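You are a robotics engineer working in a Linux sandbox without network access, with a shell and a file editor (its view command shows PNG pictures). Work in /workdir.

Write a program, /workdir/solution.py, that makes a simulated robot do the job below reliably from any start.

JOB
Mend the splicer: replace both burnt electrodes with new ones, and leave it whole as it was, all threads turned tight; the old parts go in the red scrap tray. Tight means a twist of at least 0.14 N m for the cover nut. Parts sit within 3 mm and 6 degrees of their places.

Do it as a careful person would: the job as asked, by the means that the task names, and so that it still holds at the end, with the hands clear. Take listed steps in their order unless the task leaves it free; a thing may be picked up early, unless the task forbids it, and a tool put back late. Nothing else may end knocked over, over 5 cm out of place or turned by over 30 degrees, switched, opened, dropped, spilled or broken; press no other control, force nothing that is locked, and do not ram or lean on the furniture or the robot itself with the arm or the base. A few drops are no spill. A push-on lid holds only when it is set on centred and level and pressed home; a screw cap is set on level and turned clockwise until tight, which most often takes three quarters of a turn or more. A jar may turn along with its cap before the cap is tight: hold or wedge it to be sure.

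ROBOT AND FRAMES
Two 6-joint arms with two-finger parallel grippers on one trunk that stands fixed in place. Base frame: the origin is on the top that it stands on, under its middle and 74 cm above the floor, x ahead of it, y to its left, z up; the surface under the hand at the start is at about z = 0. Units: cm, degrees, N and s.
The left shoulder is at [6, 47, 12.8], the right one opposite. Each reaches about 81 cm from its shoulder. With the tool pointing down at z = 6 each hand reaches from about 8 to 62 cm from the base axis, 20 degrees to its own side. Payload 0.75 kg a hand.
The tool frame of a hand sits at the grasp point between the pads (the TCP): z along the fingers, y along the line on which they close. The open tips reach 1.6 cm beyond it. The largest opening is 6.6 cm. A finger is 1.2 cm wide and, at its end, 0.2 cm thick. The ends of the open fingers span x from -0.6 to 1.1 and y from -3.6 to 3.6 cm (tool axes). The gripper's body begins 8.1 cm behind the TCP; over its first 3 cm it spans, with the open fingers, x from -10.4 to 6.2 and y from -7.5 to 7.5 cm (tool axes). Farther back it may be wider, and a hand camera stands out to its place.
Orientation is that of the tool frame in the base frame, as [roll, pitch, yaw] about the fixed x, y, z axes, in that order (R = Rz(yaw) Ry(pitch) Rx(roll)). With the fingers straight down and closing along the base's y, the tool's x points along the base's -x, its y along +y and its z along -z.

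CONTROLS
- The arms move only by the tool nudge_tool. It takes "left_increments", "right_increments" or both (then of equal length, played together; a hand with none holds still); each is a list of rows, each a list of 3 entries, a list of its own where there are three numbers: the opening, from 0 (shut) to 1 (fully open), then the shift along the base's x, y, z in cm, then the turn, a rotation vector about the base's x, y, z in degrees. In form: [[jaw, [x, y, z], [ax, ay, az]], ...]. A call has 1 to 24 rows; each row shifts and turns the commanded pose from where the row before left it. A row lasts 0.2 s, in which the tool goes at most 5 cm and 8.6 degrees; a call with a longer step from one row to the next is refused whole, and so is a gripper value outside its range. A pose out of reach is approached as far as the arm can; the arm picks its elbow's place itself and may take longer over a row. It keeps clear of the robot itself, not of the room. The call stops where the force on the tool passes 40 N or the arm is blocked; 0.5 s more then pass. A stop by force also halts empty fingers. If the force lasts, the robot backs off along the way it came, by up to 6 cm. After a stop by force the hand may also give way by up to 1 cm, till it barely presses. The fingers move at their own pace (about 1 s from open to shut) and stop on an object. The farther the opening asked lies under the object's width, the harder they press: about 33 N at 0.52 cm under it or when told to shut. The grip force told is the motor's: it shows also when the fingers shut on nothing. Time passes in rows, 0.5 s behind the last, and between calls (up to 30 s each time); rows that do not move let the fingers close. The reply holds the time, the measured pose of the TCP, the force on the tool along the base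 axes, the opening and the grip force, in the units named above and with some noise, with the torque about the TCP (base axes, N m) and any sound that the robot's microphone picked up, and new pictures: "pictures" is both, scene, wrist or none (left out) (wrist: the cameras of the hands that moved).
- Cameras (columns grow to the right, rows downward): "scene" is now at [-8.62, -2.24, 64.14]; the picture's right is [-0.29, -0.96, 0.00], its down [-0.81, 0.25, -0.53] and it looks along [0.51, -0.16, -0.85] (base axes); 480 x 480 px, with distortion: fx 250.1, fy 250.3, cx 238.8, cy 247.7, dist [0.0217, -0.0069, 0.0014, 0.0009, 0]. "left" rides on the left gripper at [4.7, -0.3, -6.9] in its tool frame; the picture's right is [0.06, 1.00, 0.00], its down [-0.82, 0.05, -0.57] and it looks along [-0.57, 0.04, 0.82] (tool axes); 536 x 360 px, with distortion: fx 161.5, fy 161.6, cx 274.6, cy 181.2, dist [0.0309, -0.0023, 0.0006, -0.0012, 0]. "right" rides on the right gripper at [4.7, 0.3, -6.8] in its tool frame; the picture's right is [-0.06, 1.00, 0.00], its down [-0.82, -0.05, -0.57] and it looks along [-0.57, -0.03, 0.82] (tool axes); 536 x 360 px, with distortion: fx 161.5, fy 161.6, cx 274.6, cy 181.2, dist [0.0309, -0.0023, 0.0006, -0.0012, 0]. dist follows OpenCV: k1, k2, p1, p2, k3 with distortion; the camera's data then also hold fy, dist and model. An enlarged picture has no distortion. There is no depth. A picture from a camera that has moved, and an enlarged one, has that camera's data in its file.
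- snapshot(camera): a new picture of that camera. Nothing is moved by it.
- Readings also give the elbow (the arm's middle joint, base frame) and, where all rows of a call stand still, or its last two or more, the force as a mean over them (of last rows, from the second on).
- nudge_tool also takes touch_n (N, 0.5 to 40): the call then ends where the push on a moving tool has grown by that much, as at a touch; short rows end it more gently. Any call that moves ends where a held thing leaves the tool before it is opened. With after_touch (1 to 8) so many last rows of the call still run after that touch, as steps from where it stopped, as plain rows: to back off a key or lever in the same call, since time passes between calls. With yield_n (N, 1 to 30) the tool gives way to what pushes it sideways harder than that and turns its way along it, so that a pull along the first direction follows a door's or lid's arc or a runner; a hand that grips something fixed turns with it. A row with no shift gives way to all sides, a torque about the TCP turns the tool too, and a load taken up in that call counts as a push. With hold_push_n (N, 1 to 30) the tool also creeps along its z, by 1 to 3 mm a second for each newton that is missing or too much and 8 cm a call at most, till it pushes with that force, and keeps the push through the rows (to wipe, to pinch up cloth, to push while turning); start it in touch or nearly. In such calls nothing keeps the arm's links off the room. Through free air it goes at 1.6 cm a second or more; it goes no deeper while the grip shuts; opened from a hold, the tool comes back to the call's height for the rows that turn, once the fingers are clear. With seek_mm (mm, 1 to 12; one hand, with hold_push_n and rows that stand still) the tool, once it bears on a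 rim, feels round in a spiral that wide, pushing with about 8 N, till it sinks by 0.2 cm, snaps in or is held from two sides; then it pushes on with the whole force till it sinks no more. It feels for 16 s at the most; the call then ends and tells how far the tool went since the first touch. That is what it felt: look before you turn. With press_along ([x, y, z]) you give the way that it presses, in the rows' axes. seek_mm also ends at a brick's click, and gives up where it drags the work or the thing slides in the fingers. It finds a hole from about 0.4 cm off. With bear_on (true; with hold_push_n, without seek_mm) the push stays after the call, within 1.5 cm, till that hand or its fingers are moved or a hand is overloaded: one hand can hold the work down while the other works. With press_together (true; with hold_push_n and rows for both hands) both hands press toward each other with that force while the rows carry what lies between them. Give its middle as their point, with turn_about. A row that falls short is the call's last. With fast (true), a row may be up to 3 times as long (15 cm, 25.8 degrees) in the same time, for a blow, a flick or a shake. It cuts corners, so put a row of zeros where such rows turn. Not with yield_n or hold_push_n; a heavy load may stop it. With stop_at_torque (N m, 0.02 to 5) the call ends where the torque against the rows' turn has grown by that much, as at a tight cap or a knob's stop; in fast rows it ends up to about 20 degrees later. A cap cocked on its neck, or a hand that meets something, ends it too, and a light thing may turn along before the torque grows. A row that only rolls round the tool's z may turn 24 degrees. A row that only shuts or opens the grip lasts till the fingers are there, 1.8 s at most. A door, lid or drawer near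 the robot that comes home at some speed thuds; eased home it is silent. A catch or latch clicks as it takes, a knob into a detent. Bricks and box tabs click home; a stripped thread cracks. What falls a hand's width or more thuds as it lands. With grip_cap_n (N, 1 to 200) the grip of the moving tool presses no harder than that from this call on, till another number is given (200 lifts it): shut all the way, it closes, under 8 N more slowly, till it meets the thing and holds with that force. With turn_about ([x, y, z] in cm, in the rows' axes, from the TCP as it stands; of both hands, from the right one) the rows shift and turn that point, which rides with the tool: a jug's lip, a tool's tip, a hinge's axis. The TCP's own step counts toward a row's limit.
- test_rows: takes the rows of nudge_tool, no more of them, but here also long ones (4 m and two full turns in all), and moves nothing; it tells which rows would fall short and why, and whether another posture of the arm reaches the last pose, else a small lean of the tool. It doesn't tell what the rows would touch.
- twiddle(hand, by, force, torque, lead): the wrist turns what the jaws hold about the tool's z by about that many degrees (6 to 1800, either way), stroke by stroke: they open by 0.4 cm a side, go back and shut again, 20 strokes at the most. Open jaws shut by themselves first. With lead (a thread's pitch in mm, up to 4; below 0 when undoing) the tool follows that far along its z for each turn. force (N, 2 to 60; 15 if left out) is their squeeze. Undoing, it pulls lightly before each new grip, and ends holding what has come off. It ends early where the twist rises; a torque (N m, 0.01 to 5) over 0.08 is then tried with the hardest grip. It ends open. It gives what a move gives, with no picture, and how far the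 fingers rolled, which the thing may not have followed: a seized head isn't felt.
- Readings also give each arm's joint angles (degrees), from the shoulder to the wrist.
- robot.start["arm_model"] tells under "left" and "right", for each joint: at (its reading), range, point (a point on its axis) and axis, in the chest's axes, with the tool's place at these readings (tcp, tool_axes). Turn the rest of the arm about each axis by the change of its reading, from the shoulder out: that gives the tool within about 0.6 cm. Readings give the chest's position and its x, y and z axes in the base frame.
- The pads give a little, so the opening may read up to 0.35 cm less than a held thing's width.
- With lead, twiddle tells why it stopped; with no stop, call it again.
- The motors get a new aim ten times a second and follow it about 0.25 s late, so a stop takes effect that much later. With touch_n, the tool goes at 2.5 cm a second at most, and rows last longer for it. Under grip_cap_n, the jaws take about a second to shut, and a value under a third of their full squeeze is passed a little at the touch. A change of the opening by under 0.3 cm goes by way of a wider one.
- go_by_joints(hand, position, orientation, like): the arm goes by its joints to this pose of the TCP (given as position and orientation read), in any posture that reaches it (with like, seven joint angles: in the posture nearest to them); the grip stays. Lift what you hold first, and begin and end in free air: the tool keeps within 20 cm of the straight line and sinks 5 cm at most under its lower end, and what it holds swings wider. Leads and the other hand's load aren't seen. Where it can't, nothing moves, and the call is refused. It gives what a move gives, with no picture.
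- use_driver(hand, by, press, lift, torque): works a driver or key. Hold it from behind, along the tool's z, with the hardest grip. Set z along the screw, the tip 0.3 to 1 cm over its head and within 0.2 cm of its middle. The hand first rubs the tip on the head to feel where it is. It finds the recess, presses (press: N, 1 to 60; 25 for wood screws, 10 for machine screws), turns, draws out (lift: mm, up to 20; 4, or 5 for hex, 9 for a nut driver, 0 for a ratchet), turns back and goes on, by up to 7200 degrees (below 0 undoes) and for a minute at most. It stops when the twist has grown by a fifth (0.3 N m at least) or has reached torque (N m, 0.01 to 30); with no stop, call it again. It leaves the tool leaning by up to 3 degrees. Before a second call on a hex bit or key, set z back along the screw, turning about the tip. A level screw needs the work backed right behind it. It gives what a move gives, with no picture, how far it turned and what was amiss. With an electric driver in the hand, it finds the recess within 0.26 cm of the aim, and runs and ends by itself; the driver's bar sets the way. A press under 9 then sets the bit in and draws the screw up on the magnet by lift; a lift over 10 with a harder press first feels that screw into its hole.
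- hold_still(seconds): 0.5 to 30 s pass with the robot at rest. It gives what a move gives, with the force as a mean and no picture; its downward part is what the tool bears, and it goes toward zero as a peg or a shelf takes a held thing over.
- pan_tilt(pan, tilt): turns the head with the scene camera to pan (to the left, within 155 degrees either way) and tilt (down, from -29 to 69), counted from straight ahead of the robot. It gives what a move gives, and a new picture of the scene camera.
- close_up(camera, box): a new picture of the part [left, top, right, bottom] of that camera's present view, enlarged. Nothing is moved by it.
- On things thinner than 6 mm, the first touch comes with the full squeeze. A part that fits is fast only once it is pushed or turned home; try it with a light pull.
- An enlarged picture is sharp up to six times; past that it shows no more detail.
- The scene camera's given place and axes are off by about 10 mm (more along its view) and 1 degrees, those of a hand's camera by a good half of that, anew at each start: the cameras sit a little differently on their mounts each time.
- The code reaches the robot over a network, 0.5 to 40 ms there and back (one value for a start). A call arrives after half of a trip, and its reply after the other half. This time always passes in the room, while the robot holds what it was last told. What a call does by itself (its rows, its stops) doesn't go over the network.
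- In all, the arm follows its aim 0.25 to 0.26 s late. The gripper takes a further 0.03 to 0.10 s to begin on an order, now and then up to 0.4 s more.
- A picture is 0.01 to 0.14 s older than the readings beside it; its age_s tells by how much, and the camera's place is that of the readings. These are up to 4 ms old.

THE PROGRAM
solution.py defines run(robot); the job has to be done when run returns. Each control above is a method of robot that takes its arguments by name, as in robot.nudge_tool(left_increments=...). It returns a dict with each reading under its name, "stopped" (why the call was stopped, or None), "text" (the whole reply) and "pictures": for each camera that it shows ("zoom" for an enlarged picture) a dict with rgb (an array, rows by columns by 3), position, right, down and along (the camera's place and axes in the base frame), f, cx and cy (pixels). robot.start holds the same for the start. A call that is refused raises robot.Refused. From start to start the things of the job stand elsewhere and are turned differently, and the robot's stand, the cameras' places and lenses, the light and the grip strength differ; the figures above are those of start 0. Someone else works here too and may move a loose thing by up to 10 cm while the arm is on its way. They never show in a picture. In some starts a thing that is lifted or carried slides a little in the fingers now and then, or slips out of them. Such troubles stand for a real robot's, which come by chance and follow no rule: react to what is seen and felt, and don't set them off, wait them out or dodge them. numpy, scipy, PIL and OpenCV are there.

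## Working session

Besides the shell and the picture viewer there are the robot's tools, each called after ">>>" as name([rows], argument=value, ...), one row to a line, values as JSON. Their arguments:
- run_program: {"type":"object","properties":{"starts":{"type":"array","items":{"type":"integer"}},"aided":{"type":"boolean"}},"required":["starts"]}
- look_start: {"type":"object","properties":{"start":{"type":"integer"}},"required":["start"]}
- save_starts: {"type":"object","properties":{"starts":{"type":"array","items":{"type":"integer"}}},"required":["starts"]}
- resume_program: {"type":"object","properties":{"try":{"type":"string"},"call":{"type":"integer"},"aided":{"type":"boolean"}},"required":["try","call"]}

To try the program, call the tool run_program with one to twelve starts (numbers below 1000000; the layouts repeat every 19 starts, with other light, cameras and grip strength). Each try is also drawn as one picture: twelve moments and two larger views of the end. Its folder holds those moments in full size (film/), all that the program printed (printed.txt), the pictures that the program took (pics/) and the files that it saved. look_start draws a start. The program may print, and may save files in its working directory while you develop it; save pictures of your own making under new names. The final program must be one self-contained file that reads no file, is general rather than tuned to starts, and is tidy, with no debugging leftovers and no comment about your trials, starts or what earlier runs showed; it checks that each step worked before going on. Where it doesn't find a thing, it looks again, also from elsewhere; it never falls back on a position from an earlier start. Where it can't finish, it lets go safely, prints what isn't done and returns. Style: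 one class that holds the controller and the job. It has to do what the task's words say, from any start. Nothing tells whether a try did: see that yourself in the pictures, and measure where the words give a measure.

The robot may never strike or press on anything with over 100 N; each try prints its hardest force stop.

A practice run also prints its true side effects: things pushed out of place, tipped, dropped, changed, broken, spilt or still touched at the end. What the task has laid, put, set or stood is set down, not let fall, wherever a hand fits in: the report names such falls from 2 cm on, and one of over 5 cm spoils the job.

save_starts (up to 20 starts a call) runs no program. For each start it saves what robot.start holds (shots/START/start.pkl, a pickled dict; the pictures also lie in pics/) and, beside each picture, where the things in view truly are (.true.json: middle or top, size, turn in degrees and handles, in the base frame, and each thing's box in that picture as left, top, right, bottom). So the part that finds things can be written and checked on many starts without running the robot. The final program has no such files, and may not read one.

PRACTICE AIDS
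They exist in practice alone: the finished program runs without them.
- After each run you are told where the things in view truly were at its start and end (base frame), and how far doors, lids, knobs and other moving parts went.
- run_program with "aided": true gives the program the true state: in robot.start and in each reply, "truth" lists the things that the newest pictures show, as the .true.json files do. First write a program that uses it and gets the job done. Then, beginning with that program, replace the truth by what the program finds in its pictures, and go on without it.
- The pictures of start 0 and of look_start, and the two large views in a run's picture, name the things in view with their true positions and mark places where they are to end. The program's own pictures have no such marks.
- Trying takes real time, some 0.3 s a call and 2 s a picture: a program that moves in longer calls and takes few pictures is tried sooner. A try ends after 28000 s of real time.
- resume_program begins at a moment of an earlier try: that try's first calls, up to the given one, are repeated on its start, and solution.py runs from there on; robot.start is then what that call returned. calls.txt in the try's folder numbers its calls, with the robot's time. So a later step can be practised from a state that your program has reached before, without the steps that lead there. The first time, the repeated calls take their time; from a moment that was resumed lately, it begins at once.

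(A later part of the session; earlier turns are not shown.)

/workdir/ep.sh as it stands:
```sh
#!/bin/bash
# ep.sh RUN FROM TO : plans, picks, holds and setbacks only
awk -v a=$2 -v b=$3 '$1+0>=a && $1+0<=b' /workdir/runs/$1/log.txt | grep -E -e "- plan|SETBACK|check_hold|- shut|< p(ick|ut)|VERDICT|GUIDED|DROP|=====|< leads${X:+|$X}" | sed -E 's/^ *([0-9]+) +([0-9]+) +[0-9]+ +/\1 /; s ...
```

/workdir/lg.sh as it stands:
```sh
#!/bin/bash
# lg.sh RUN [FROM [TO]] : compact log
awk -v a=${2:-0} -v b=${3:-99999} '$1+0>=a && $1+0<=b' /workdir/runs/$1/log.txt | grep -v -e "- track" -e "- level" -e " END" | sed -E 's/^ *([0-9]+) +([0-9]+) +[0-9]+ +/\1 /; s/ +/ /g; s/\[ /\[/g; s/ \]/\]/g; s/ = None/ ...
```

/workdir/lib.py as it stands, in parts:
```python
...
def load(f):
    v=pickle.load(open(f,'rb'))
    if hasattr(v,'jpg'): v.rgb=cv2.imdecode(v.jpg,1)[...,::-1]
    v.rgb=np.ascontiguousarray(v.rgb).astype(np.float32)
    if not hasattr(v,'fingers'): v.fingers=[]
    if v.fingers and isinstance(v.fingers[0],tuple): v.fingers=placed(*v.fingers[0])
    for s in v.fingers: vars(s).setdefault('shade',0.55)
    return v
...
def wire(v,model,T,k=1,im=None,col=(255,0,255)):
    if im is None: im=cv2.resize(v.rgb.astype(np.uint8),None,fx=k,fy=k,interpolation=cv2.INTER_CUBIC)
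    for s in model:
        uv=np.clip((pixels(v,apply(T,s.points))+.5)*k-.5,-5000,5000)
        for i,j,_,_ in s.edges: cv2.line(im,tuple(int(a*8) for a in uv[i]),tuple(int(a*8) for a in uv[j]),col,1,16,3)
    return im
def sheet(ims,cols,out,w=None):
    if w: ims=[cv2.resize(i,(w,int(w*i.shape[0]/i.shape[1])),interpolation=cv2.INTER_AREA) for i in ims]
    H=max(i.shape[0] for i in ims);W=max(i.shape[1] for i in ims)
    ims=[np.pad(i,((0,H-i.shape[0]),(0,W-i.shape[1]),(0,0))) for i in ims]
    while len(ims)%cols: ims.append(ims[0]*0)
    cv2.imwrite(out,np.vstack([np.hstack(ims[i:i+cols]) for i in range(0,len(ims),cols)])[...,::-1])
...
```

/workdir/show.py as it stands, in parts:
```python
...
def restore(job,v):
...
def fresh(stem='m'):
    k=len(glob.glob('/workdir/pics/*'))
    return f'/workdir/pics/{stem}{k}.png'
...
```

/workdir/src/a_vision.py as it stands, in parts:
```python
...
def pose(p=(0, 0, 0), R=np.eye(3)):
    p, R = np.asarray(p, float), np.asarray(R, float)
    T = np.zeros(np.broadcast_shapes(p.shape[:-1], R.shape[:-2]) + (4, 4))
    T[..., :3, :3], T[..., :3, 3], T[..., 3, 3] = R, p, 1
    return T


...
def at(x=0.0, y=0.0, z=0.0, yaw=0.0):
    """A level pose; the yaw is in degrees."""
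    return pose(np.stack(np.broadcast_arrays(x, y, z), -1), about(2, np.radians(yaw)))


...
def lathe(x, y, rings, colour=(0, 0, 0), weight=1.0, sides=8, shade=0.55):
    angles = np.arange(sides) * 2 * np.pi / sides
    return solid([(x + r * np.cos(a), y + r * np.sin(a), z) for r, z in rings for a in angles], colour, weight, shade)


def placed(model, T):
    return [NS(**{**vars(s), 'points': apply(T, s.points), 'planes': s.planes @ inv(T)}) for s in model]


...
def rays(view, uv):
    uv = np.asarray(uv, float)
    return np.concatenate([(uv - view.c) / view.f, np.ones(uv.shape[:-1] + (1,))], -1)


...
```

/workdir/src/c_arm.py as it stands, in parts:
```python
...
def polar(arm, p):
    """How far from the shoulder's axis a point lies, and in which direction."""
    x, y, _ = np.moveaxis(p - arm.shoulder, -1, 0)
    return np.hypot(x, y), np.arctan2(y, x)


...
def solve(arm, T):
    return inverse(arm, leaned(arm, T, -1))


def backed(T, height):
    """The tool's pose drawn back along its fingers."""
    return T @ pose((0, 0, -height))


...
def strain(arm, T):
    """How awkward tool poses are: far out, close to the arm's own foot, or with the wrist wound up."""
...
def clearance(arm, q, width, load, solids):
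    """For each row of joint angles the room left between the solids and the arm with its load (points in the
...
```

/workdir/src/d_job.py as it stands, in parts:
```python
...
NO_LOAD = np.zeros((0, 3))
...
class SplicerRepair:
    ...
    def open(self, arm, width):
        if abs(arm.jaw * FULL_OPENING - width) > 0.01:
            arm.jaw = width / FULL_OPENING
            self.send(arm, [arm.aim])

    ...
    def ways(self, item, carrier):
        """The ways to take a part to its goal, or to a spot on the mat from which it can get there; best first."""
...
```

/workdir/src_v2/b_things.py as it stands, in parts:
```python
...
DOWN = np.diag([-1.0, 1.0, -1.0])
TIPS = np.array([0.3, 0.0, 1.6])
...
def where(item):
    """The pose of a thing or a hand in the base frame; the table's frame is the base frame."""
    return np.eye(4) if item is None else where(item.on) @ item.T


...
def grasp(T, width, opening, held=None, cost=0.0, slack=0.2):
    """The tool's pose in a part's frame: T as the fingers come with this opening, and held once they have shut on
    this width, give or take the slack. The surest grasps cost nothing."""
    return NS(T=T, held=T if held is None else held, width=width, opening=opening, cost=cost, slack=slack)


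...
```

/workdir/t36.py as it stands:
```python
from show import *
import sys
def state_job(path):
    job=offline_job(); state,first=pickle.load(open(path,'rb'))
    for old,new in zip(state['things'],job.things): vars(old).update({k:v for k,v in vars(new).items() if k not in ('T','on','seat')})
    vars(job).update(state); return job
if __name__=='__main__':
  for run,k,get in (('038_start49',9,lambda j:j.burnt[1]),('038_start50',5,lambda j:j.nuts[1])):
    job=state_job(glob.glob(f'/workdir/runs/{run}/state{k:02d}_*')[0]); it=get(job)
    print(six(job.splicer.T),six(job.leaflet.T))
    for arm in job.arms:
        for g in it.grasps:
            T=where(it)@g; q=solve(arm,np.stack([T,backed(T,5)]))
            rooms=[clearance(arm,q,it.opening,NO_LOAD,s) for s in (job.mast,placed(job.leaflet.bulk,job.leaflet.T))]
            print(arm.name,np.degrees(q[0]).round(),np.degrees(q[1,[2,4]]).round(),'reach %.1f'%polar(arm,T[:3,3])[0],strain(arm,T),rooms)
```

```bash
cd /workdir; cat > t50.py <<'EOF'
from t36 import *
job=state_job('runs/043_start50/state10_2006.pkl'); it=job.new[0]
v=load('runs/043_start50/v/868.pkl'); restore(job,v)
print(it.on, six(it.T), six(job.leaflet.T))
L,R=job.arms; print(np.degrees(R.lean),np.degrees(L.lean))
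for g in it.grasps:
    T=where(it)@g.T; q=solve(R,np.stack([T,backed(T,5)]))
    rooms=[clearance(R,q,g.opening,NO_LOAD,s) for s in (job.mast,placed(job.leaflet.bulk,job.leaflet.T))]
    print(np.degrees(q[0]).round(),np.degrees(q[1,[2,4]]).round(),'reach %.1f'%polar(R,T[:3,3])[0],strain(R,T),rooms)
t=time.time()
for w in job.ways(it,job.splicer): print(w.arm.name,round(w.cost,1),six(w.grasp.T@pose(TIPS,DOWN)).round(1),w.carrier and w.carrier.name,six(w.place).round())
print(time.time()-t)
EOF
python3 t50.py | head -30; python3 - <<'EOF'
import pickle
s=pickle.load(open('/workdir/shots/12/start.pkl','rb'))
print(s['text'][:3000])
EOF
```

```text
None [ 5.91 13.7  -0.16 -0.16  0.13 89.56] [ 15.5 -14.    0.    0.    0.   87. ]
[-1.53  0.97  0.  ] [-2.77 -2.07  0.  ]
[90. 70. 11.  2. 98.  0.] [ 11. 103.] reach 61.0 inf [array([4.56, 5.72]), array([0.97, 1.33])]
[90. 40. 72.  2. 42. -1.] [77. 45.] reach 60.3 22.470395934237303 [array([2.2 , 1.58]), array([0.33, 0.37])]
[ 90.  73.  11.   2. 120.   0.] [ 11. 124.] reach 61.7 inf [array([-0.31,  0.28]), array([-0.29,  1.03])]
[  90.   70.   11.    2.   98. -180.] [ 11. 103.] reach 60.4 inf [array([4.2 , 5.63]), array([0.98, 1.34])]
[  90.   72.   11.    2.  121. -180.] [ 11. 124.] reach 61.1 inf [array([-0.12,  0.42]), array([-0.2 ,  1.05])]
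[ 90.  39.  75.   2.  40. 179.] [79. 44.] reach 59.8 inf [array([1.21, 1.29]), array([0.18, 0.26])]
right 35.9 [  0.    0.    0.8   0.  -25.    0. ] splicer [0. 3. 0. 0. 0. 0.]
left 46.8 [  0.    0.    0.8   0.    0.  180. ] None [ 6. 14.  0.  0.  0. 90.]
left 49.7 [-0.   0.   0.3  0.  -0.  90. ] None [ 6. 14.  0.  0.  0. 90.]
left 49.7 [-0.   0.   0.3  0.  -0.  90. ] None [ 6. 14.  0.  0.  0. 90.]
left 49.7 [ -0.    0.    0.3   0.    0.  -90. ] None [ 6. 14.  0.  0.  0. 90.]
left 49.7 [ -0.    0.    0.3   0.    0.  -90. ] None [ 6. 14.  0.  0.  0. 90.]
left 50.4 [  0.    0.    0.6   0.   -0.  105. ] None [ 6. 14.  0.  0.  0. 90.]
left 50.4 [  0.    0.    0.6   0.   -0.  105. ] None [ 6. 14.  0.  0.  0. 90.]
left 50.4 [-0.  -0.   0.6  0.  -0.  75. ] None [ 6. 14.  0.  0.  0. 90.]
left 50.4 [-0.  -0.   0.6  0.  -0.  75. ] None [ 6. 14.  0.  0.  0. 90.]
left 50.5 [ -0.   -0.    0.6   0.    0.  -75. ] None [ 6. 14.  0.  0.  0. 90.]
left 50.5 [ -0.   -0.    0.6   0.    0.  -75. ] None [ 6. 14.  0.  0.  0. 90.]
left 50.6 [-0.  -0.   0.6  0.  -0.  90. ] None [ 6. 14.  0.  0.  0. 90.]
left 50.6 [-0.  -0.   0.6  0.  -0.  90. ] None [ 6. 14.  0.  0.  0. 90.]
left 50.6 [ -0.    0.    0.6   0.    0.  -90. ] None [ 6. 14.  0.  0.  0. 90.]
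left 50.6 [ -0.    0.    0.6   0.    0.  -90. ] None [ 6. 14.  0.  0.  0. 90.]
left 51.0 [  0.    0.    0.3   0.   -0.  105. ] None [ 6. 14.  0.  0.  0. 90.]
left 51.1 [  0.    0.    0.3   0.   -0.  105. ] None [ 6. 14.  0.  0.  0. 90.]
left 51.1 [-0.   0.   0.3  0.  -0.  75. ] None [ 6. 14.  0.  0.  0. 90.]
left 51.2 [-0.   0.   0.3  0.  -0.  75. ] None [ 6. 14.  0.  0.  0. 90.]
left 51.2 [ -0.    0.    0.3   0.    0.  -75. ] None [ 6. 14.  0.  0.  0. 90.]
left 51.2 [ -0.    0.    0.3   0.    0.  -75. ] None [ 6. 14.  0.  0.  0. 90.]
t: 0.0
left_position: [28.18, 6.1, 26.47]
left_orientation: [179.2, -0.4, 179.7]
left_ft_force: [-0.7, 2.0, -0.2]
left_torque: [0.02, -0.02, -0.01]
left_gripper_width: 6.61
left_gripper_force: 0.1
left_joint angles: [61.5, 25.4, 0.0, 46.9, 0.0, 108.6, 61.2]
left_elbow: [14.71, 30.91, 37.32]
right_position: [33.98, -24.29, 26.63]
right_orientation: [-179.5, -0.6, -179.9]
right_ft_force: [0.4, 0.3, 0.1]
right_torque: [0.01, 0.04, 0.0]
right_gripper_width: 6.61
right_gripper_force: 0.1
right_joint angles: [39.1, 1.2, 0.0, 81.3, 0.0, 98.3, 38.9]
right_elbow: [11.1, -42.9, 42.71]
chest position: [0.0, 0.0, 12.8]
chest axes: [[1.0, -0.0004, 0.0], [0.0004, 1.0, 0.0], [0.0, 0.0, 1.0]]
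head pan, tilt: [8.4, 58.3]
```

```bash
cd /workdir; W=190 ./lg.sh 043_start59 615 720 | grep -v -e "> find" -e "< find" -e "survey" | head -70
```

```text
618 match v164 scrap tray q 0.95 d 0.2 [20.05 -27.3 0.24 0.04 -0.37 -93.33] shift [0.05 0.06 0.01]
618 match v164 second burnt el q 0.78 d 1.0 [18.77 -30.44 0.42 -0.29 -0.27 56.14] shift [0.04 -0.39 0.38]
618 < put = True 
618 ===== 10 fit the first new el
618 > move first new el splicer
621 match v165 splicer q 0.94 d 5.0 [16.08 -3.79 10.38 0.6 -1. -87.96] shift [-0.03 0.15 0.52]
621 chart v165
623 - plan first new el splicer = 
623 > pick first new el
627 - travel right [9.4 -34.51 5.56 -14.39 21.05 67.41] 
628 match v166 first new el q 1.00 d 2.1 [8.03 -35.9 0.31 0.35 -0.02 -145.88] shift [-0.64 0.51 0.21]
630 match v167 first new el q 1.00 d 0.3 [7.96 -35.98 0.32 0.34 -0.08 -145.84] shift [-0.07 -0.08 0.01]
631 - settle right [8.19 -35.5 2.4 -13.44 21.64 63.18] calls 1 err [0.01 -0.07 0.09]
635 - lower right [7.96 -35.98 1.22 -13.44 21.64 63.18] 0.50 = 0.20 calls 4 err [-0.04 -0.01 -0.2]
639 - settle right [7.96 -35.98 1.22 -13.44 21.64 63.18] calls 4 err [-0.04 -0.08 -0.08]
641 SETBACK in shut right first new el g1.6 : the fingers did not get hold of the first new el
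641 > recover first new el
668 > search first new el
668 > leads first new el
669 match v189 splicer q 0.93 d 0.1 [16.08 -3.79 10.38 0.63 -1.01 -87.94] shift [-0.01 -0. 0.01]
669 chart v189
669 < leads = [0. 2.7 0.] 
674 - plan first new el splicer = 
674 > pick first new el
678 - travel right [9.3 -34.48 5.63 -14.48 21.03 67.57] 
679 match v193 first new el q 1.00 d 1.9 [7.97 -35.94 0.44 0.29 -0.11 -145.2] shift [-0.6 0.44 0.28]
681 match v194 first new el q 0.97 d 0.5 [7.91 -36.02 0.34 0.24 -0.17 -145.21] shift [-0.06 -0.08 -0.1]
682 - settle right [8.14 -35.54 2.43 -13.57 21.58 63.81] calls 1 err [-0.05 -0.1 0.06]
687 - lower right [7.91 -36.02 1.24 -13.57 21.58 63.81] 0.50 = 0.37 calls 5 err [-0.32 -0.24 -0.6]
691 - settle right [7.98 -35.89 1.58 -13.57 21.58 63.81] calls 4 err [0. -0.07 -0.05]
693 SETBACK in shut right first new el g1.6 : the fingers did not get hold of the first new el
693 > recover first new el
720 > search first new el
720 > leads first new el
```

```bash
cd /workdir; ./ep.sh 043_start59 720 1200 | head -40
```

```text
721 < leads = [0 2.7 0] 
726 - plan new el splicer = way(right cost 23.8 grasp [-0 0 0.9 31.5 8.3 -147.1] to None [33 -34 0 -0 -0 -90]) 
744 SB shut: the fingers did not get hold of the new el
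772 < leads = [0 2.7 0] 
777 - plan new el splicer = way(right cost 23.7 grasp [-0 0 0.9 31.5 8.3 -147.1] to None [33 -34 0 -0 -0 -90]) 
795 SB shut: the fingers did not get hold of the new el
823 < leads = [0 2.7 0] 
828 - plan new el splicer = way(right cost 23.7 grasp [-0 0 0.9 31.4 8.3 -147.1] to None [33 -34 0 -0 -0 -90]) 
849 SB shut: the fingers did not get hold of the new el
877 < leads = [0 2.7 0] 
882 - plan new el splicer = way(right cost 23.7 grasp [-0 -0 0.9 31.5 8.3 -147.1] to None [33 -34 0 -0 -0 -90]) 
902 SB shut: the fingers did not get hold of the new el
930 < leads = [0 2.7 0] 
963 SB plan: there is no way to take the new el to its place
986 < leads = [0 2.7 0] 
1019 SB plan: there is no way to take the new el to its place
1021 ===== 11 fit the new el
1024 - plan new el splicer = way(right cost 1.2 grasp [0 0 0.8 0 0 0] to splicer [0 -3 0 0 0 180]) 
1041 - shut right new el g1.6 = None w 1.51 tw 0.01 q5 -116.6 lag 0.06 z 2.92
1042 < pick = True 
1044 DROP new el from [11.98 -16.08 14.83]
1048 SB travel: dev drop
1076 < leads = [0 -2.7 0] 
1079 VERDICT new el ok err 0.9 [12.35 -16.28 0.67] tilt 0 true ([11.6, -15.8, 0.6], 0, -78.0)
1081 - plan new el splicer = way(right cost 7.9 grasp [0 0 0.8 0 -25 0] to splicer [0 -3 0 0 0 180]) 
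1095 - shut right new el g1.6 = None w 1.51 tw 0.05 q5 -43.2 lag -0.35 z 2.21
1096 < pick = True 
1100 - check_hold right v383 new el = True held [-0.01 -0.02 0.89 -0.75 -24.81 -0.55]
1102 - check_hold right v384 new el = True held [0.05 -0.03 0.86 -1.43 -24.27 -1.03]
1114 < put = True 
1114 ===== 12 put back the el cover
1120 - plan el cover splicer = way(right cost 2.0 grasp [0 0 0.4 0 0 90] to splicer [0 3 0 0 0 0]) 
1133 - shut right el cover g5.3 = None w 5.23 tw 0.08 q5 -7.5 lag 0.17 z 1.90
1134 < pick = True 
1135 DROP el cover from [48.07 -52.15 5.83]
1139 SB travel: dev drop
1164 < leads = [0 2.7 0] 
1167 VERDICT el cover WRONG err 2.1 [49.99 -52.15 1.43] tilt 1 true ([48.0, -52.1, 0.9], 0, -87.0)
1172 GUIDED v412 q 1.00 d 0.6 [48.01 -52.75 0.01 0 -0.31 -89.54] [48 -52.74 0.86] tilt 0
1174 - plan el cover splicer = way(right cost 1.6 grasp [0 0 0.4 0 0 90] to splicer [0 3 0 0 0 0]) 
```

```bash
cd /workdir; cat t31.py; python3 t31.py 043_start59 628 642; python3 t31.py 043_start59 681 694;  W=190 ./lg.sh 043_start59 726 745 | grep -v -e "> find" -e "< find" -e "survey"; python3 show.py 043_start59 166 167 194 c=3 w=600
```

```text
from show import *
import sys
def sends(run):
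    out=[]
    with open(f'/workdir/runs/{run}/sends.pkl','rb') as f:
        try:
            while 1: out.append(pickle.load(f))
        except EOFError: pass
    return out
if __name__=='__main__':
    job=offline_job(); A={a.name:a for a in job.arms}
    for c,name,aim0,q0,aims,q,jaw,w,F,M,ja in sends(sys.argv[1]):
        if int(sys.argv[2])<=c<=int(sys.argv[3]):
            a=A[name]; print(c,name[0],'n',len(aims),'aim',forward(a,aims[-1])[0][:3,3],'got',forward(a,q)[0][:3,3],'dq',np.degrees(aims[-1]-q).round(1),'w',w,'F',F,'M',M)
629 r n 4 aim [  8.68 -34.32   3.96] got [  8.82 -34.43   4.01] dq [ 0.1  0.4 -0.2  0.4  0.   0.1] w 4.11 F [0.9, 0.6, 4.0] M [-0.22, -0.04, 0.1]
631 r n 2 aim [  8.56 -34.52   3.7 ] got [  8.61 -34.58   3.65] dq [ 0.3 -0.3  0.   0.  -0.1  0.2] w 4.11 F [1.3, 1.5, 3.2] M [-0.24, 0.01, 0.08]
632 r n 3 aim [  8.54 -34.65   3.24] got [  8.6  -34.69   3.31] dq [ 0.2  0.   0.1  0.1 -0.3  0.1] w 4.11 F [0.2, 1.9, 4.4] M [-0.24, 0.11, -0.02]
633 r n 3 aim [  8.41 -34.81   2.88] got [  8.47 -34.92   2.89] dq [ 0.2  0.  -0.1  0.2 -0.1 -0. ] w 4.11 F [1.0, 1.3, 4.1] M [-0.19, 0.03, 0.1]
634 r n 3 aim [  8.38 -35.01   2.51] got [  8.47 -35.02   2.71] dq [ 0.4  0.2  0.3  0.  -0.7  0.1] w 4.11 F [0.9, 0.5, 4.3] M [-0.27, 0.03, 0.1]
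635 r n 1 aim [  8.58 -34.64   2.87] got [  8.42 -35.11   2.75] dq [-0.  -0.3 -0.5 -0.  -0.3  0.1] w 4.11 F [-1.3, -0.2, -3.7] M [0.23, -0.1, 0.02]
636 r n 2 aim [  8.38 -35.01   2.51] got [  8.43 -35.08   2.74] dq [ 0.3  0.1  0.3  0.  -1.   0.3] w 4.11 F [1.1, 2.9, 1.8] M [-0.22, 0.02, 0.06]
637 r n 2 aim [  8.38 -35.01   2.51] got [  8.44 -35.07   2.72] dq [ 0.3  0.1  0.3  0.  -0.8  0.5] w 4.11 F [0.0, 1.3, 2.4] M [-0.25, 0.0, 0.07]
638 r n 2 aim [  8.38 -35.01   2.51] got [  8.47 -35.03   2.64] dq [ 0.4 -0.   0.3  0.  -0.6  0.5] w 4.11 F [-0.5, 0.9, 3.5] M [-0.26, 0.06, -0.02]
639 r n 2 aim [  8.36 -34.9    2.63] got [  8.42 -35.04   2.63] dq [ 0.1 -0.6  0.2  0.2 -0.6 -0.3] w 4.11 F [2.0, 6.4, -1.7] M [-0.26, 0.04, 0.09]
640 r n 1 aim [  8.53 -34.65   2.78] got [  8.42 -35.03   2.62] dq [-0.  -0.3 -0.5 -0.   0.  -0. ] w 4.11 F [-0.1, 0.6, -2.9] M [0.18, -0.05, -0.04]
641 r n 1 aim [  8.53 -34.65   2.78] got [  8.42 -34.89   2.86] dq [ 0.   0.2 -0.2 -0.1 -0.5  0. ] w 0.0 F [1.5, 2.0, 4.8] M [-0.2, 0.11, -0.02]
642 r n 1 aim [  8.53 -34.65   2.78] got [  8.58 -34.9    2.82] dq [ 0.4 -0.  -0.1  0.1 -0.4  0.1] w 1.17 F [0.7, -0.8, 5.3] M [0.06, -0.09, 0.0]
682 r n 2 aim [  8.5  -34.55   3.73] got [  8.6  -34.59   3.71] dq [ 0.2 -0.1  0.   0.2 -0.  -0.2] w 4.1 F [0.4, 1.3, 4.5] M [-0.25, 0.01, 0.11]
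683 r n 3 aim [  8.46 -34.65   3.29] got [  8.59 -34.69   3.27] dq [ 0.3 -0.2  0.1  0.2 -0.1 -0.1] w 4.1 F [0.7, 2.3, 4.7] M [-0.22, 0.03, 0.08]
684 r n 3 aim [  8.37 -34.84   2.92] got [  8.5  -34.99   2.94] dq [ 0.4  0.1 -0.1  0.3 -0.2  0. ] w 4.1 F [1.1, 1.8, 3.7] M [-0.23, 0.0, 0.09]
685 r n 3 aim [  8.27 -35.03   2.54] got [  8.52 -34.98   2.86] dq [ 0.6  0.3  0.6  0.3 -1.1 -0.1] w 4.1 F [0.2, 1.9, 4.0] M [-0.23, 0.03, 0.04]
686 r n 4 aim [  8.21 -35.17   2.28] got [  8.51 -35.01   2.81] dq [ 0.6  0.5  0.9  0.4 -1.7  0.2] w 4.1 F [0.9, 2.3, 3.8] M [-0.23, 0.06, 0.0]
687 r n 1 aim [  8.62 -34.63   2.97] got [  8.65 -34.92   3.17] dq [ 0.5 -0.3  0.3  0.  -1.4  0.4] w 4.1 F [-1.5, -0.6, -5.2] M [0.23, -0.02, -0.1]
688 r n 2 aim [  8.36 -34.8    3.  ] got [  8.62 -34.9    3.41] dq [ 0.8 -0.1  0.8  0.3 -1.9  0.5] w 4.1 F [1.4, 1.1, -0.2] M [-0.22, 0.02, 0.08]
689 r n 2 aim [  8.34 -34.9    2.87] got [  8.64 -34.79   3.21] dq [ 0.8  0.4  0.6  0.3 -0.9  0.5] w 4.1 F [2.9, 3.2, 1.8] M [-0.26, -0.01, 0.12]
690 r n 2 aim [  8.34 -34.9    2.87] got [  8.46 -34.9    3.04] dq [ 0.3  0.3  0.2  0.2 -0.5  0.1] w 4.1 F [1.5, 1.8, 3.8] M [-0.2, 0.0, 0.11]
691 r n 2 aim [  8.39 -34.92   2.87] got [  8.38 -34.96   2.97] dq [ 0.   0.3 -0.  -0.  -0.3 -0. ] w 4.1 F [1.1, 2.4, 3.9] M [-0.22, 0.09, 0.0]
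692 r n 1 aim [  8.48 -34.58   3.13] got [  8.36 -35.02   2.94] dq [ 0.  -0.4 -0.5 -0.  -0.   0. ] w 4.1 F [0.3, 0.4, -1.6] M [0.1, -0.07, 0.06]
693 r n 1 aim [  8.48 -34.58   3.13] got [  8.34 -35.01   2.96] dq [-0.1 -0.4 -0.5 -0.  -0.2 -0.1] w 0.0 F [-1.0, -4.0, -1.8] M [0.16, 0.01, -0.1]
694 r n 1 aim [  8.48 -34.58   3.13] got [  8.36 -35.     2.97] dq [-0.1 -0.4 -0.4  0.  -0.2  0.1] w 1.2 F [1.0, 3.8, -3.5] M [-0.08, 0.0, 0.09]
726 - plan first new el splicer = 
726 > pick first new el
730 - travel right [9.3 -34.49 5.62 -14.49 21.03 67.63] 
731 match v220 first new el q 1.00 d 1.9 [7.97 -35.94 0.4 0.3 -0.11 -145.23] shift [-0.6 0.45 0.24]
733 match v221 first new el q 0.94 d 0.3 [7.9 -35.99 0.31 0.21 -0.18 -145.06] shift [-0.07 -0.05 -0.09]
734 - settle right [8.13 -35.51 2.4 -13.6 21.57 63.95] calls 1 err [0.04 -0.07 0.11]
739 - lower right [7.9 -35.99 1.21 -13.6 21.57 63.95] 0.50 = 0.07 calls 5 err [-0.15 -0.08 -0.18]
742 - settle right [7.9 -35.99 1.21 -13.6 21.57 63.95] calls 3 err [-0.02 -0.08 -0.08]
744 SETBACK in shut right first new el g1.6 : the fingers did not get hold of the first new el
744 > recover first new el
166 first new electrode (1.0, 0.4, 0.8, 4.0) was 1.00 now 1.00 [   8.03  -35.9     0.31    0.34   -0.02 -145.86] 42
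167 first new electrode (0.2, 0.2, 0.7, 1.5) was 1.00 now 0.98 [   7.96  -35.98    0.32    0.37   -0.06 -145.96] 64
194 first new electrode (0.2, 0.2, 0.7, 1.5) was 0.97 now 0.97 [   7.91  -36.02    0.34    0.24   -0.17 -145.22] 63
/workdir/pics/m26.png
```

View /workdir/pics/m26.png

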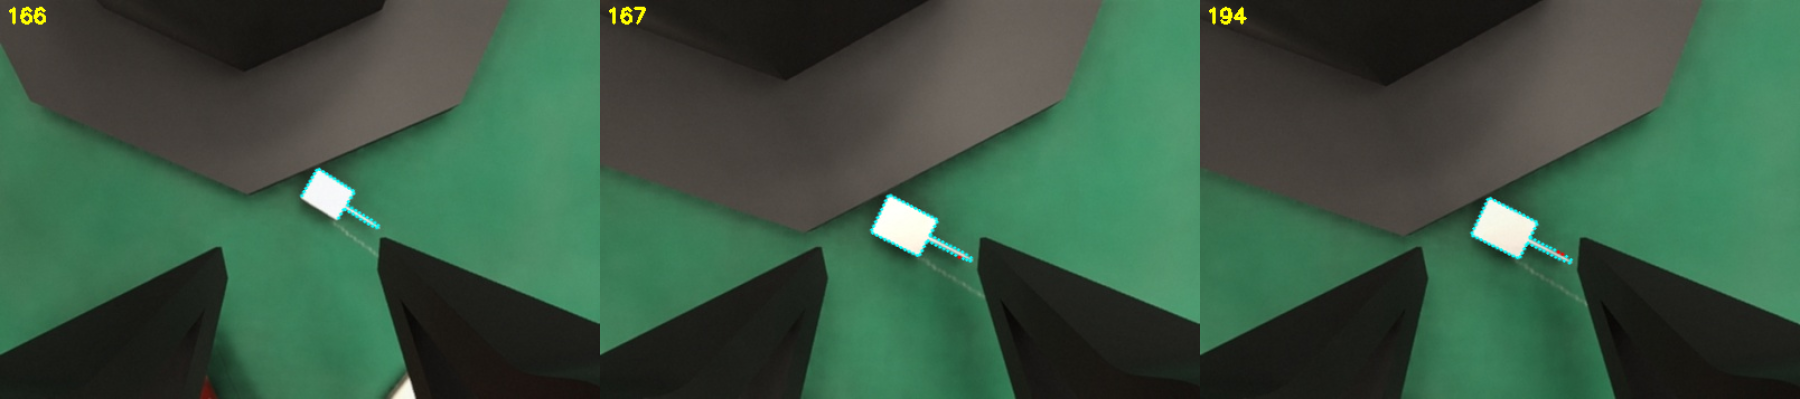

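```bash
cd /workdir; python3 - <<'EOF'
from show import *
for n in (166,167,189,193,194,220):
    v=load(f'runs/043_start59/v/{n}.pkl'); print(n,[(t['centre'],t['yaw'],t['tilt']) for t in v.truth or [] if t['name']=='new electrode'])
EOF
grep -E "calibrate_lean|calibrate_eye" runs/043_start59/log.txt | cut -c1-150; for r in runs/04[0-2]_start*; do s=${r##*start}; echo -n "$r:$((s%19)) "; done
```

```text
166 [([8.1, -21.6, 1.2], 24.0, 0), ([6.9, -35.0, 0.6], 37.0, 0)]
167 [([8.1, -21.6, 1.2], 24.0, 0), ([6.9, -35.0, 0.6], 37.0, 0)]
189 [([8.1, -21.6, 1.2], 24.0, 0), ([6.8, -35.0, 0.6], 37.0, 0)]
193 [([8.1, -21.6, 1.2], 24.0, 0), ([6.8, -35.0, 0.6], 37.0, 0)]
194 [([8.1, -21.6, 1.2], 24.0, 0), ([6.8, -35.0, 0.6], 37.0, 0)]
220 [([8.1, -21.6, 1.2], 24.0, 0), ([6.8, -35.0, 0.6], 37.0, 0)]
   5    5    6  - calibrate_eye left = None [ 4.43 -1.03 -5.54]
   8   10   12  - calibrate_eye right = None [ 5.22  0.35 -6.8 ]
  24   12  147  > calibrate_lean left
  32   49  167  < calibrate_lean = None lean [ 5.88 -1.6   0.  ]
  32   49  167  > calibrate_lean right
  43   67  185  < calibrate_lean = None lean [ 1.73 -1.72  0.  ]
runs/040_start48:10 runs/041_start51:13 runs/041_start52:14 runs/041_start53:15 runs/042_start40:2 runs/042_start42:4 runs/042_start46:8 runs/042_start47:9 runs/042_start49:11 runs/042_start50:12 runs/042_start51:13 runs/042_start53:15 runs/042_start54:16 runs/042_start55:17 runs/042_start56:18 runs/042_start57:0 
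```

```bash
cd /workdir; cat > t51.py <<'EOF'
from show import *
V=[load(f'runs/043_start59/v/{n}.pkl') for n in (166,167)]
print(V[0].size)
k=V[0].size[0]/600
pts={'A':[(246,194),(805-600,233)],'B':[(461,103),(1062-600,99)],'C':[(243,70),(786-600,79)]}
for name,uv in pts.items():
    A=[];b=[]
    for v,p in zip(V,uv):
        d=v.T[:3,:3]@rays(v,np.array(p)*k); d/=np.linalg.norm(d); M=np.eye(3)-np.outer(d,d); A.append(M); b.append(M@v.T[:3,3])
    x=np.linalg.lstsq(np.vstack(A),np.hstack(b),rcond=None)[0]+[-1.06,.98,-.32]
    print(name,x,np.hypot(x[0]-6,x[1]+47),np.degrees(np.arctan2(x[1]+47,x[0]-6)))
v=V[0]
for z in (0.6,1,1.5,2,2.5):
    out=[]
    for p in ((30,100),(246,194),(461,103)):
        d=v.T[:3,:3]@rays(v,np.array(p)*k); x=v.T[:3,3]+d*(z+.32-v.T[2,3])/d[2]+[-1.06,.98,-.32]; out.append((x[:2].round(1),round(np.hypot(x[0]-6,x[1]+47),1),round(np.degrees(np.arctan2(x[1]+47,x[0]-6)))))
    print(z,out)
EOF
python3 t51.py; ls runs/042_start40/; ./ep.sh 042_start40 0 5000 | grep -A6 "===== 1[01]"
```

```text
[536 357]
A [  9.82 -36.33   0.2 ] 11.33221476172886 70.28196897181925
B [ -0.06 -36.09  -2.16] 12.481895902170098 119.04901197929198
C [  7.89 -40.38   0.31] 6.890015026155108 74.04730782234031
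0.6 [(array([ 15.6, -42.8]), np.float64(10.5), 24), (array([  9.8, -36.3]), np.float64(11.4), 71), (array([  1.2, -35.8]), np.float64(12.2), 113)]
1 [(array([ 15.4, -42.5]), np.float64(10.4), 25), (array([  9.7, -36.2]), np.float64(11.4), 71), (array([  1.4, -35.8]), np.float64(12.1), 112)]
1.5 [(array([ 15.1, -42.3]), np.float64(10.3), 28), (array([  9.6, -36.2]), np.float64(11.4), 71), (array([  1.6, -35.7]), np.float64(12.1), 111)]
2 [(array([ 14.8, -42. ]), np.float64(10.2), 30), (array([  9.6, -36.1]), np.float64(11.5), 72), (array([  1.8, -35.7]), np.float64(12.1), 110)]
2.5 [(array([ 14.6, -41.7]), np.float64(10.1), 32), (array([  9.5, -36. ]), np.float64(11.5), 72), (array([  2.1, -35.6]), np.float64(12.0), 109)]
calls.txt
film
film.png
log.txt
pics
printed.txt
sends.pkl
solution.py
state01_62.pkl
state02_95.pkl
state03_99.pkl
state04_134.pkl
state05_238.pkl
state06_339.pkl
state07_423.pkl
state08_451.pkl
state09_481.pkl
state10_512.pkl
state11_577.pkl
state12_616.pkl
state13_656.pkl
state14_696.pkl
state15_796.pkl
state16_903.pkl
state17_942.pkl
v
512 ===== 10 fit the new el
515 - plan new el splicer = way(right cost 24.8 grasp [-0 0 0.9 31.9 24.4 -101.3] to None [51 -55 0 0 0 180]) 
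527 - shut right new el g1.2 = None w 1.12 tw 0.00 q5 -7.7 lag -0.05 z 2.20
528 < pick = True 
532 - check_hold right v133 new el = True held [-0.01 -0.16 0.8 27.63 26.74 -86.91]
541 < put = True 
542 - plan new el splicer = way(right cost 2.5 grasp [0 0 0.8 0 0 180] to splicer [0 3 0 0 0 0]) 
--
577 ===== 11 fit the new el
578 - plan new el splicer = way(right cost 1.2 grasp [0 0 0.8 0 0 0] to splicer [0 -3 0 0 0 180]) 
591 - shut right new el g1.6 = None w 1.51 tw -0.01 q5 -115.2 lag -0.09 z 3.00
592 < pick = True 
595 - check_hold right v142 new el = True held [-0.05 -0.01 0.92 0.38 0.23 -0.18]
597 - check_hold right v143 new el = True held [-0.02 -0.02 0.85 0.65 0.93 -0.11]
616 < put = True 
```

```bash
cd /workdir; cat > t52.py <<'EOF'
from show import *
ims=[]
for run in ('043_start59','043_start50','043_start61','043_start62','043_start47','043_start64'):
    for f in sorted(glob.glob(f'runs/{run}/v/0[0-3]?.pkl')):
        v=load(f)
        if v.arm is None and v.f<300: last=v
    v=last
    m=[lathe(0,0,[(11.4,0),(11.4,1.2)])]
    im=None
    for s in (47,-47): im=wire(v,m,at(6,s,0,22.5),2,im)
    ims.append(im[420:760])
    print(v.size,v.T[:3,3])
out=fresh(); sheet(ims,2,out); print(out)
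EOF
python3 t52.py
```

```text
[480 480] [-9.46 -0.92 62.82]
[480 480] [-9.78  0.93 62.82]
[480 480] [-9.24 -0.37 62.81]
[480 480] [-9.1   0.87 62.82]
[480 480] [-9.87 -1.09 62.81]
[480 480] [-10.67   0.25  62.81]
/workdir/pics/m27.png
```

View /workdir/pics/m27.png

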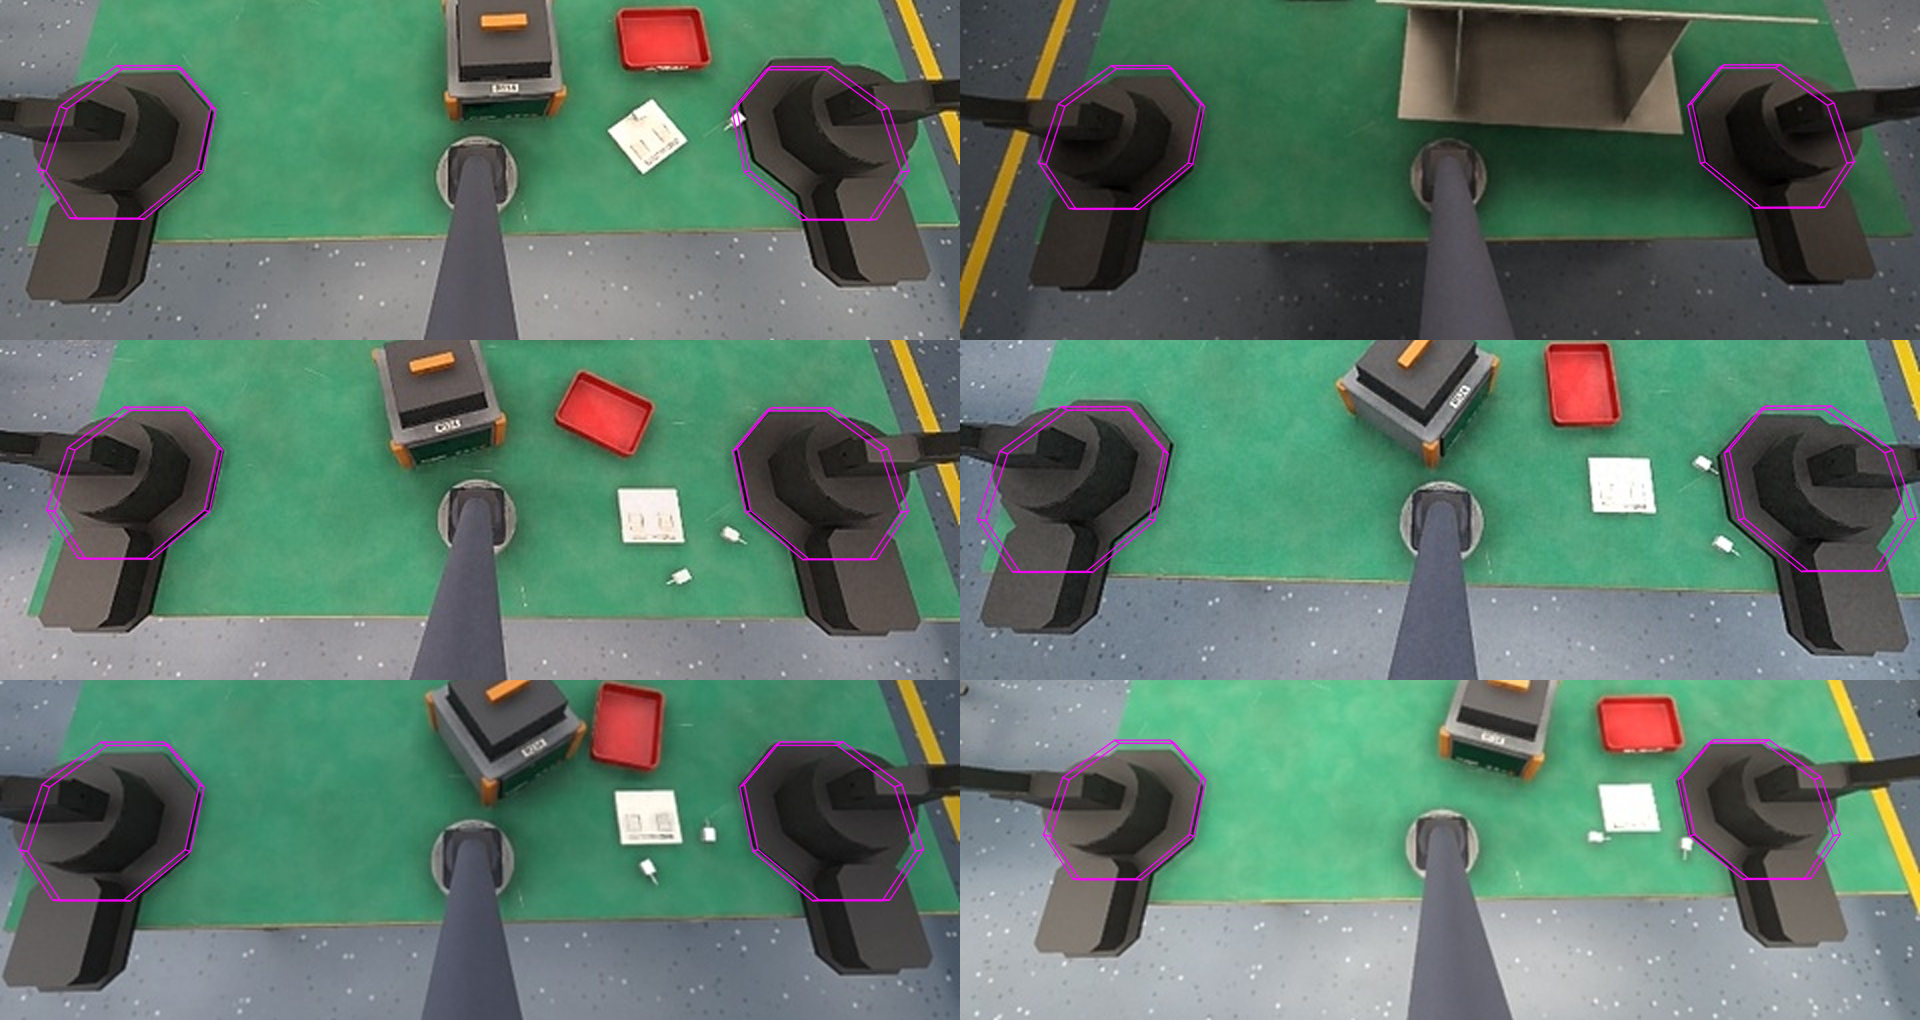

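```bash
cd /workdir; python3 t31.py 043_start50 2019 2033 | cut -c1-150; python3 t31.py 043_start50 2090 2096| cut -c1-150; echo; W=170 ./lg.sh 043_start62 1930 1950 | grep -v -e "> find" -e "< find" -e "survey"; python3 t31.py 043_start62 1940 1946| cut -c1-170;  W=170 ./lg.sh 043_start62 1385 1401 | grep -v -e "> find" -e "< find" -e "survey"; python3 t31.py 043_start62 1396 1400| cut -c1-170
```

```text
2019 l n 2 aim [49.62  9.26  5.45] got [49.34  9.69  3.72] dq [-0.2 -1.  -1.3  0.1  0.4  0.3] w 2.3 F [4.1, -3.7, -1.6] M [-0.11, -0.03, -0.01]
2020 l n 3 aim [49.41  9.5   3.54] got [49.18  9.73  2.82] dq [-0.   0.  -1.4  0.1  0.6  0.1] w 2.3 F [-10.4, 9.5, -1.6] M [-0.1, -0.19, -0.01]
2021 l n 2 aim [49.53  9.37  3.61] got [49.21  9.76  2.79] dq [-0.1  0.  -1.6  0.2  0.4 -0. ] w 2.3 F [-5.7, 5.5, 0.5] M [0.12, 0.27, 0.02]
2022 l n 3 aim [49.73  9.24  3.17] got [49.44  9.58  2.7 ] dq [-0.1  0.  -1.   0.  -0.2 -0.3] w 2.3 F [-10.8, 9.5, 1.1] M [0.26, 0.15, 0.0]
2023 l n 4 aim [49.42  9.41  2.39] got [49.39  9.62  2.2 ] dq [-0.2  0.1 -0.6  0.2  0.2 -0.3] w 2.34 F [3.1, -3.1, 6.2] M [0.18, 0.25, 0.0]
2024 l n 1 aim [49.69  9.35  3.66] got [49.41  9.58  2.23] dq [ 0.  -1.4 -0.2  0.  -0.2  0. ] w 2.32 F [11.8, -11.4, 1.8] M [0.24, 0.17, 0.02]
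2025 l n 2 aim [49.54  9.33  3.18] got [49.38  9.67  2.29] dq [-0.2 -0.1 -1.4  0.   0.7 -0.2] w 2.3 F [-12.0, 10.9, -1.8] M [-0.28, -0.16, -0.07]
2026 l n 2 aim [49.45  9.24  3.17] got [49.37  9.54  2.62] dq [-0.1 -0.3 -0.4 -0.1 -0.1 -0.2] w 2.3 F [-5.3, 4.1, 1.1] M [0.05, -0.07, 0.01]
2027 l n 2 aim [49.73  9.32  4.62] got [49.39  9.55  2.62] dq [ 0.  -2.3  0.6  0.1 -0.7 -0. ] w 2.3 F [12.1, -11.0, -0.9] M [0.1, 0.29, 0.01]
2028 l n 2 aim [49.69  9.27  4.62] got [49.4   9.55  2.64] dq [-0.  -2.2  0.4 -0.  -0.6 -0. ] w 2.3 F [11.2, -9.9, -0.8] M [0.15, 0.28, 0.01]
2029 l n 2 aim [49.54  9.32  3.65] got [49.29  9.52  2.2 ] dq [-0.  -1.1 -0.7  0.1  0.4 -0. ] w 2.3 F [-1.8, 1.2, -1.2] M [-0.16, -0.19, -0.03]
2030 l n 2 aim [49.62  9.42  3.18] got [49.35  9.54  2.37] dq [ 0.  -0.2 -1.1  0.2  0.6  0. ] w 2.3 F [-9.9, 7.9, 0.8] M [-0.21, -0.12, 0.02]
2031 l n 1 aim [49.65  9.28  3.84] got [49.39  9.54  2.59] dq [ 0.  -1.3  0.  -0.1 -0.5  0.1] w 2.3 F [1.8, -2.0, 0.3] M [0.09, 0.24, -0.02]
2033 l n 1 aim [49.65  9.28  3.84] got [49.44  9.53  2.76] dq [-0.  -1.3  0.3 -0.1 -0.7  0.1] w 0.0 F [-8.9, 8.7, -1.7] M [-0.15, -0.23, -0.01]
2090 l n 2 aim [49.4   9.39  4.57] got [49.17  9.8   2.27] dq [-0.1 -2.  -0.6 -0.1  0.4 -0.1] w 2.3 F [18.7, -15.4, -0.8] M [0.24, 0.17, 0.0]
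2091 l n 2 aim [49.33  9.53  3.15] got [49.05  9.8   2.24] dq [-0.  -0.1 -1.5 -0.   0.7  0. ] w 2.3 F [-6.3, 6.0, 0.1] M [0.05, -0.11, 0.0]
2092 l n 2 aim [49.41  9.63  3.16] got [49.08  9.88  2.25] dq [-0.1 -0.2 -1.5  0.2  0.6 -0.1] w 2.3 F [-11.9, 11.3, -1.5] M [-0.23, -0.2, 0.05]
2093 l n 2 aim [49.33  9.54  3.16] got [49.15  9.82  2.59] dq [-0.1 -0.4 -0.4  0.1 -0.3 -0.2] w 2.3 F [-14.4, 12.6, -0.8] M [-0.29, -0.2, -0.02]
2094 l n 2 aim [49.44  9.44  4.57] got [49.19  9.71  2.57] dq [ 0.1 -2.3  0.5 -0.3 -0.6 -0.1] w 2.3 F [17.2, -15.2, -0.5] M [0.25, 0.18, 0.03]
2095 l n 1 aim [49.48  9.45  4.03] got [49.27  9.65  2.57] dq [-0.  -1.2 -0.5 -0.   0.3  0. ] w 2.3 F [10.9, -9.7, 1.2] M [0.24, 0.18, 0.03]
2096 l n 1 aim [49.48  9.45  4.03] got [49.27  9.64  2.88] dq [ 0.  -1.1 -0.1 -0.  -0.2  0.1] w 0.0 F [-0.7, 1.7, -0.2] M [-0.09, -0.17, 0.01]

1931 match v946 splicer q 0.97 d 0.8 [18.49 3.2 8.02 -0.02 -0.54 -34.31] shift [0.11 -0. -0.22]
1931 chart v946
1933 - plan first new el splicer = 
1933 > pick first new el
1938 - travel right [-1.5 -33.47 5.87 0.09 -0.23 144.18] 
1939 match v947 first new el q 0.96 d 4.6 [-1.02 -35.48 0.08 0.22 0.14 -33.79] shift [0.48 -2.02 0.06]
1941 match v948 first new el q 0.95 d 0.3 [-1.06 -35.5 0.04 0.21 0.43 -34.19] shift [-0.04 -0.02 -0.05]
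1946 SETBACK in follow right [[2.12 -0.53 2.74 0.01 0.94 -0.43]] 0.45 : the right hand did not get to where it was sent
1946 > recover first new el
1940 r n 4 aim [ -1.31 -35.2    4.15] got [ -1.47 -34.83   4.91] dq [ 0.3  0.1  1.7 -0.  -2.  -0.1] w 2.3 F [-0.1, 1.3, 4.7] M [-0.16, -0.11, 0.04]
1942 r n 2 aim [ -1.43 -35.27   3.81] got [ -1.6  -34.79   4.76] dq [ 0.5  0.5  2.  -0.1 -2.4  0.3] w 2.3 F [-0.5, 0.7, 4.7] M [-0.14, -0.18, 0.06]
1943 r n 2 aim [ -1.35 -35.22   3.81] got [ -1.47 -34.9    4.79] dq [ 0.6  0.5  2.  -0.3 -3.   0.2] w 2.3 F [-1.9, 4.3, 1.0] M [-0.23, -0.05, 0.01]
1944 r n 2 aim [ -1.35 -35.22   3.81] got [ -1.5  -34.83   4.79] dq [ 0.6  0.4  2.1 -0.2 -2.9  0.2] w 2.3 F [1.7, 1.3, 2.2] M [-0.2, -0.03, -0.05]
1945 r n 2 aim [ -1.39 -35.24   3.81] got [ -1.66 -34.77   4.9 ] dq [ 0.1  0.5  2.3 -0.  -2.9 -0.3] w 2.3 F [-0.5, 1.5, 3.7] M [-0.18, -0.05, -0.02]
1386 - travel left [18.07 0.38 15.62 -0.23 -0.15 -35.43] 
1387 match v732 splicer q 0.56 d 19.4 [17.45 3.26 9.86 -0.34 -0.36 -31.58] shift [-0.97 -0.16 1.67]
1387 match v732 second cover nut q 0.91 d 3.1 [17.57 -0.09 11.26 0.21 0.51 -31.85] shift [0.03 -0.16 -0.33]
1389 match v733 splicer q 0.85 d 5.5 [17.2 3.35 10.19 0.99 0.04 -31.17] shift [-0.22 0.03 0.31]
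1389 match v733 second cover nut q 0.76 d 1.5 [17.57 -0.04 11.36 0.21 0.68 -31.58] shift [0.22 0.1 -0.16]
1390 - settle left [17.32 0.12 13.38 0. 0. -31.58] calls 1 err [-0.03 0.03 0.06]
1395 - lower left [17.32 0.12 12.08 0. 0. -31.58] 0.50 = -0.19 calls 5 err [0.04 -0.02 0.28]
1395 > unscrew left second cover nut
1397 - roll left 150 = True w 3.25 tw 0.26 q5 148.0 lag 1.98 z 13.63
1398 match v734 splicer q 0.82 d 1.8 [17.27 3.27 10.31 0.54 0.3 -30.65] shift [0.09 0.01 0.17]
1400 SETBACK in follow left (3, 6) 0.45 : the left arm was stopped: it fell short
1400 > recover second cover nut
1396 l n 1 aim [17.6  -0.2  14.53] got [17.56 -0.04 13.39] dq [-0.  -1.  -0.6  0.   0.2 -0. ] w 3.3 F [2.4, -9.2, 2.4] M [0.15, 0.13, 0.03]
1397 l n 9 aim [17.6  -0.2  14.53] got [13.82 -0.7  13.64] dq [ 3.8 -0.8 -0.4  1.6 -0.4  2. ] w 3.25 F [-8.8, -8.6, 8.2] M [0.12, -0.04, 0.26]
1400 l n 4 aim [17.69 -0.22 14.97] got [13.74 -0.48 13.9 ] dq [ 3.9 -0.4 -1.5  1.7  0.1  0.7] w 3.33 F [-0.4, -1.5, -0.9] M [0.11, 0.12, 0.0]
```

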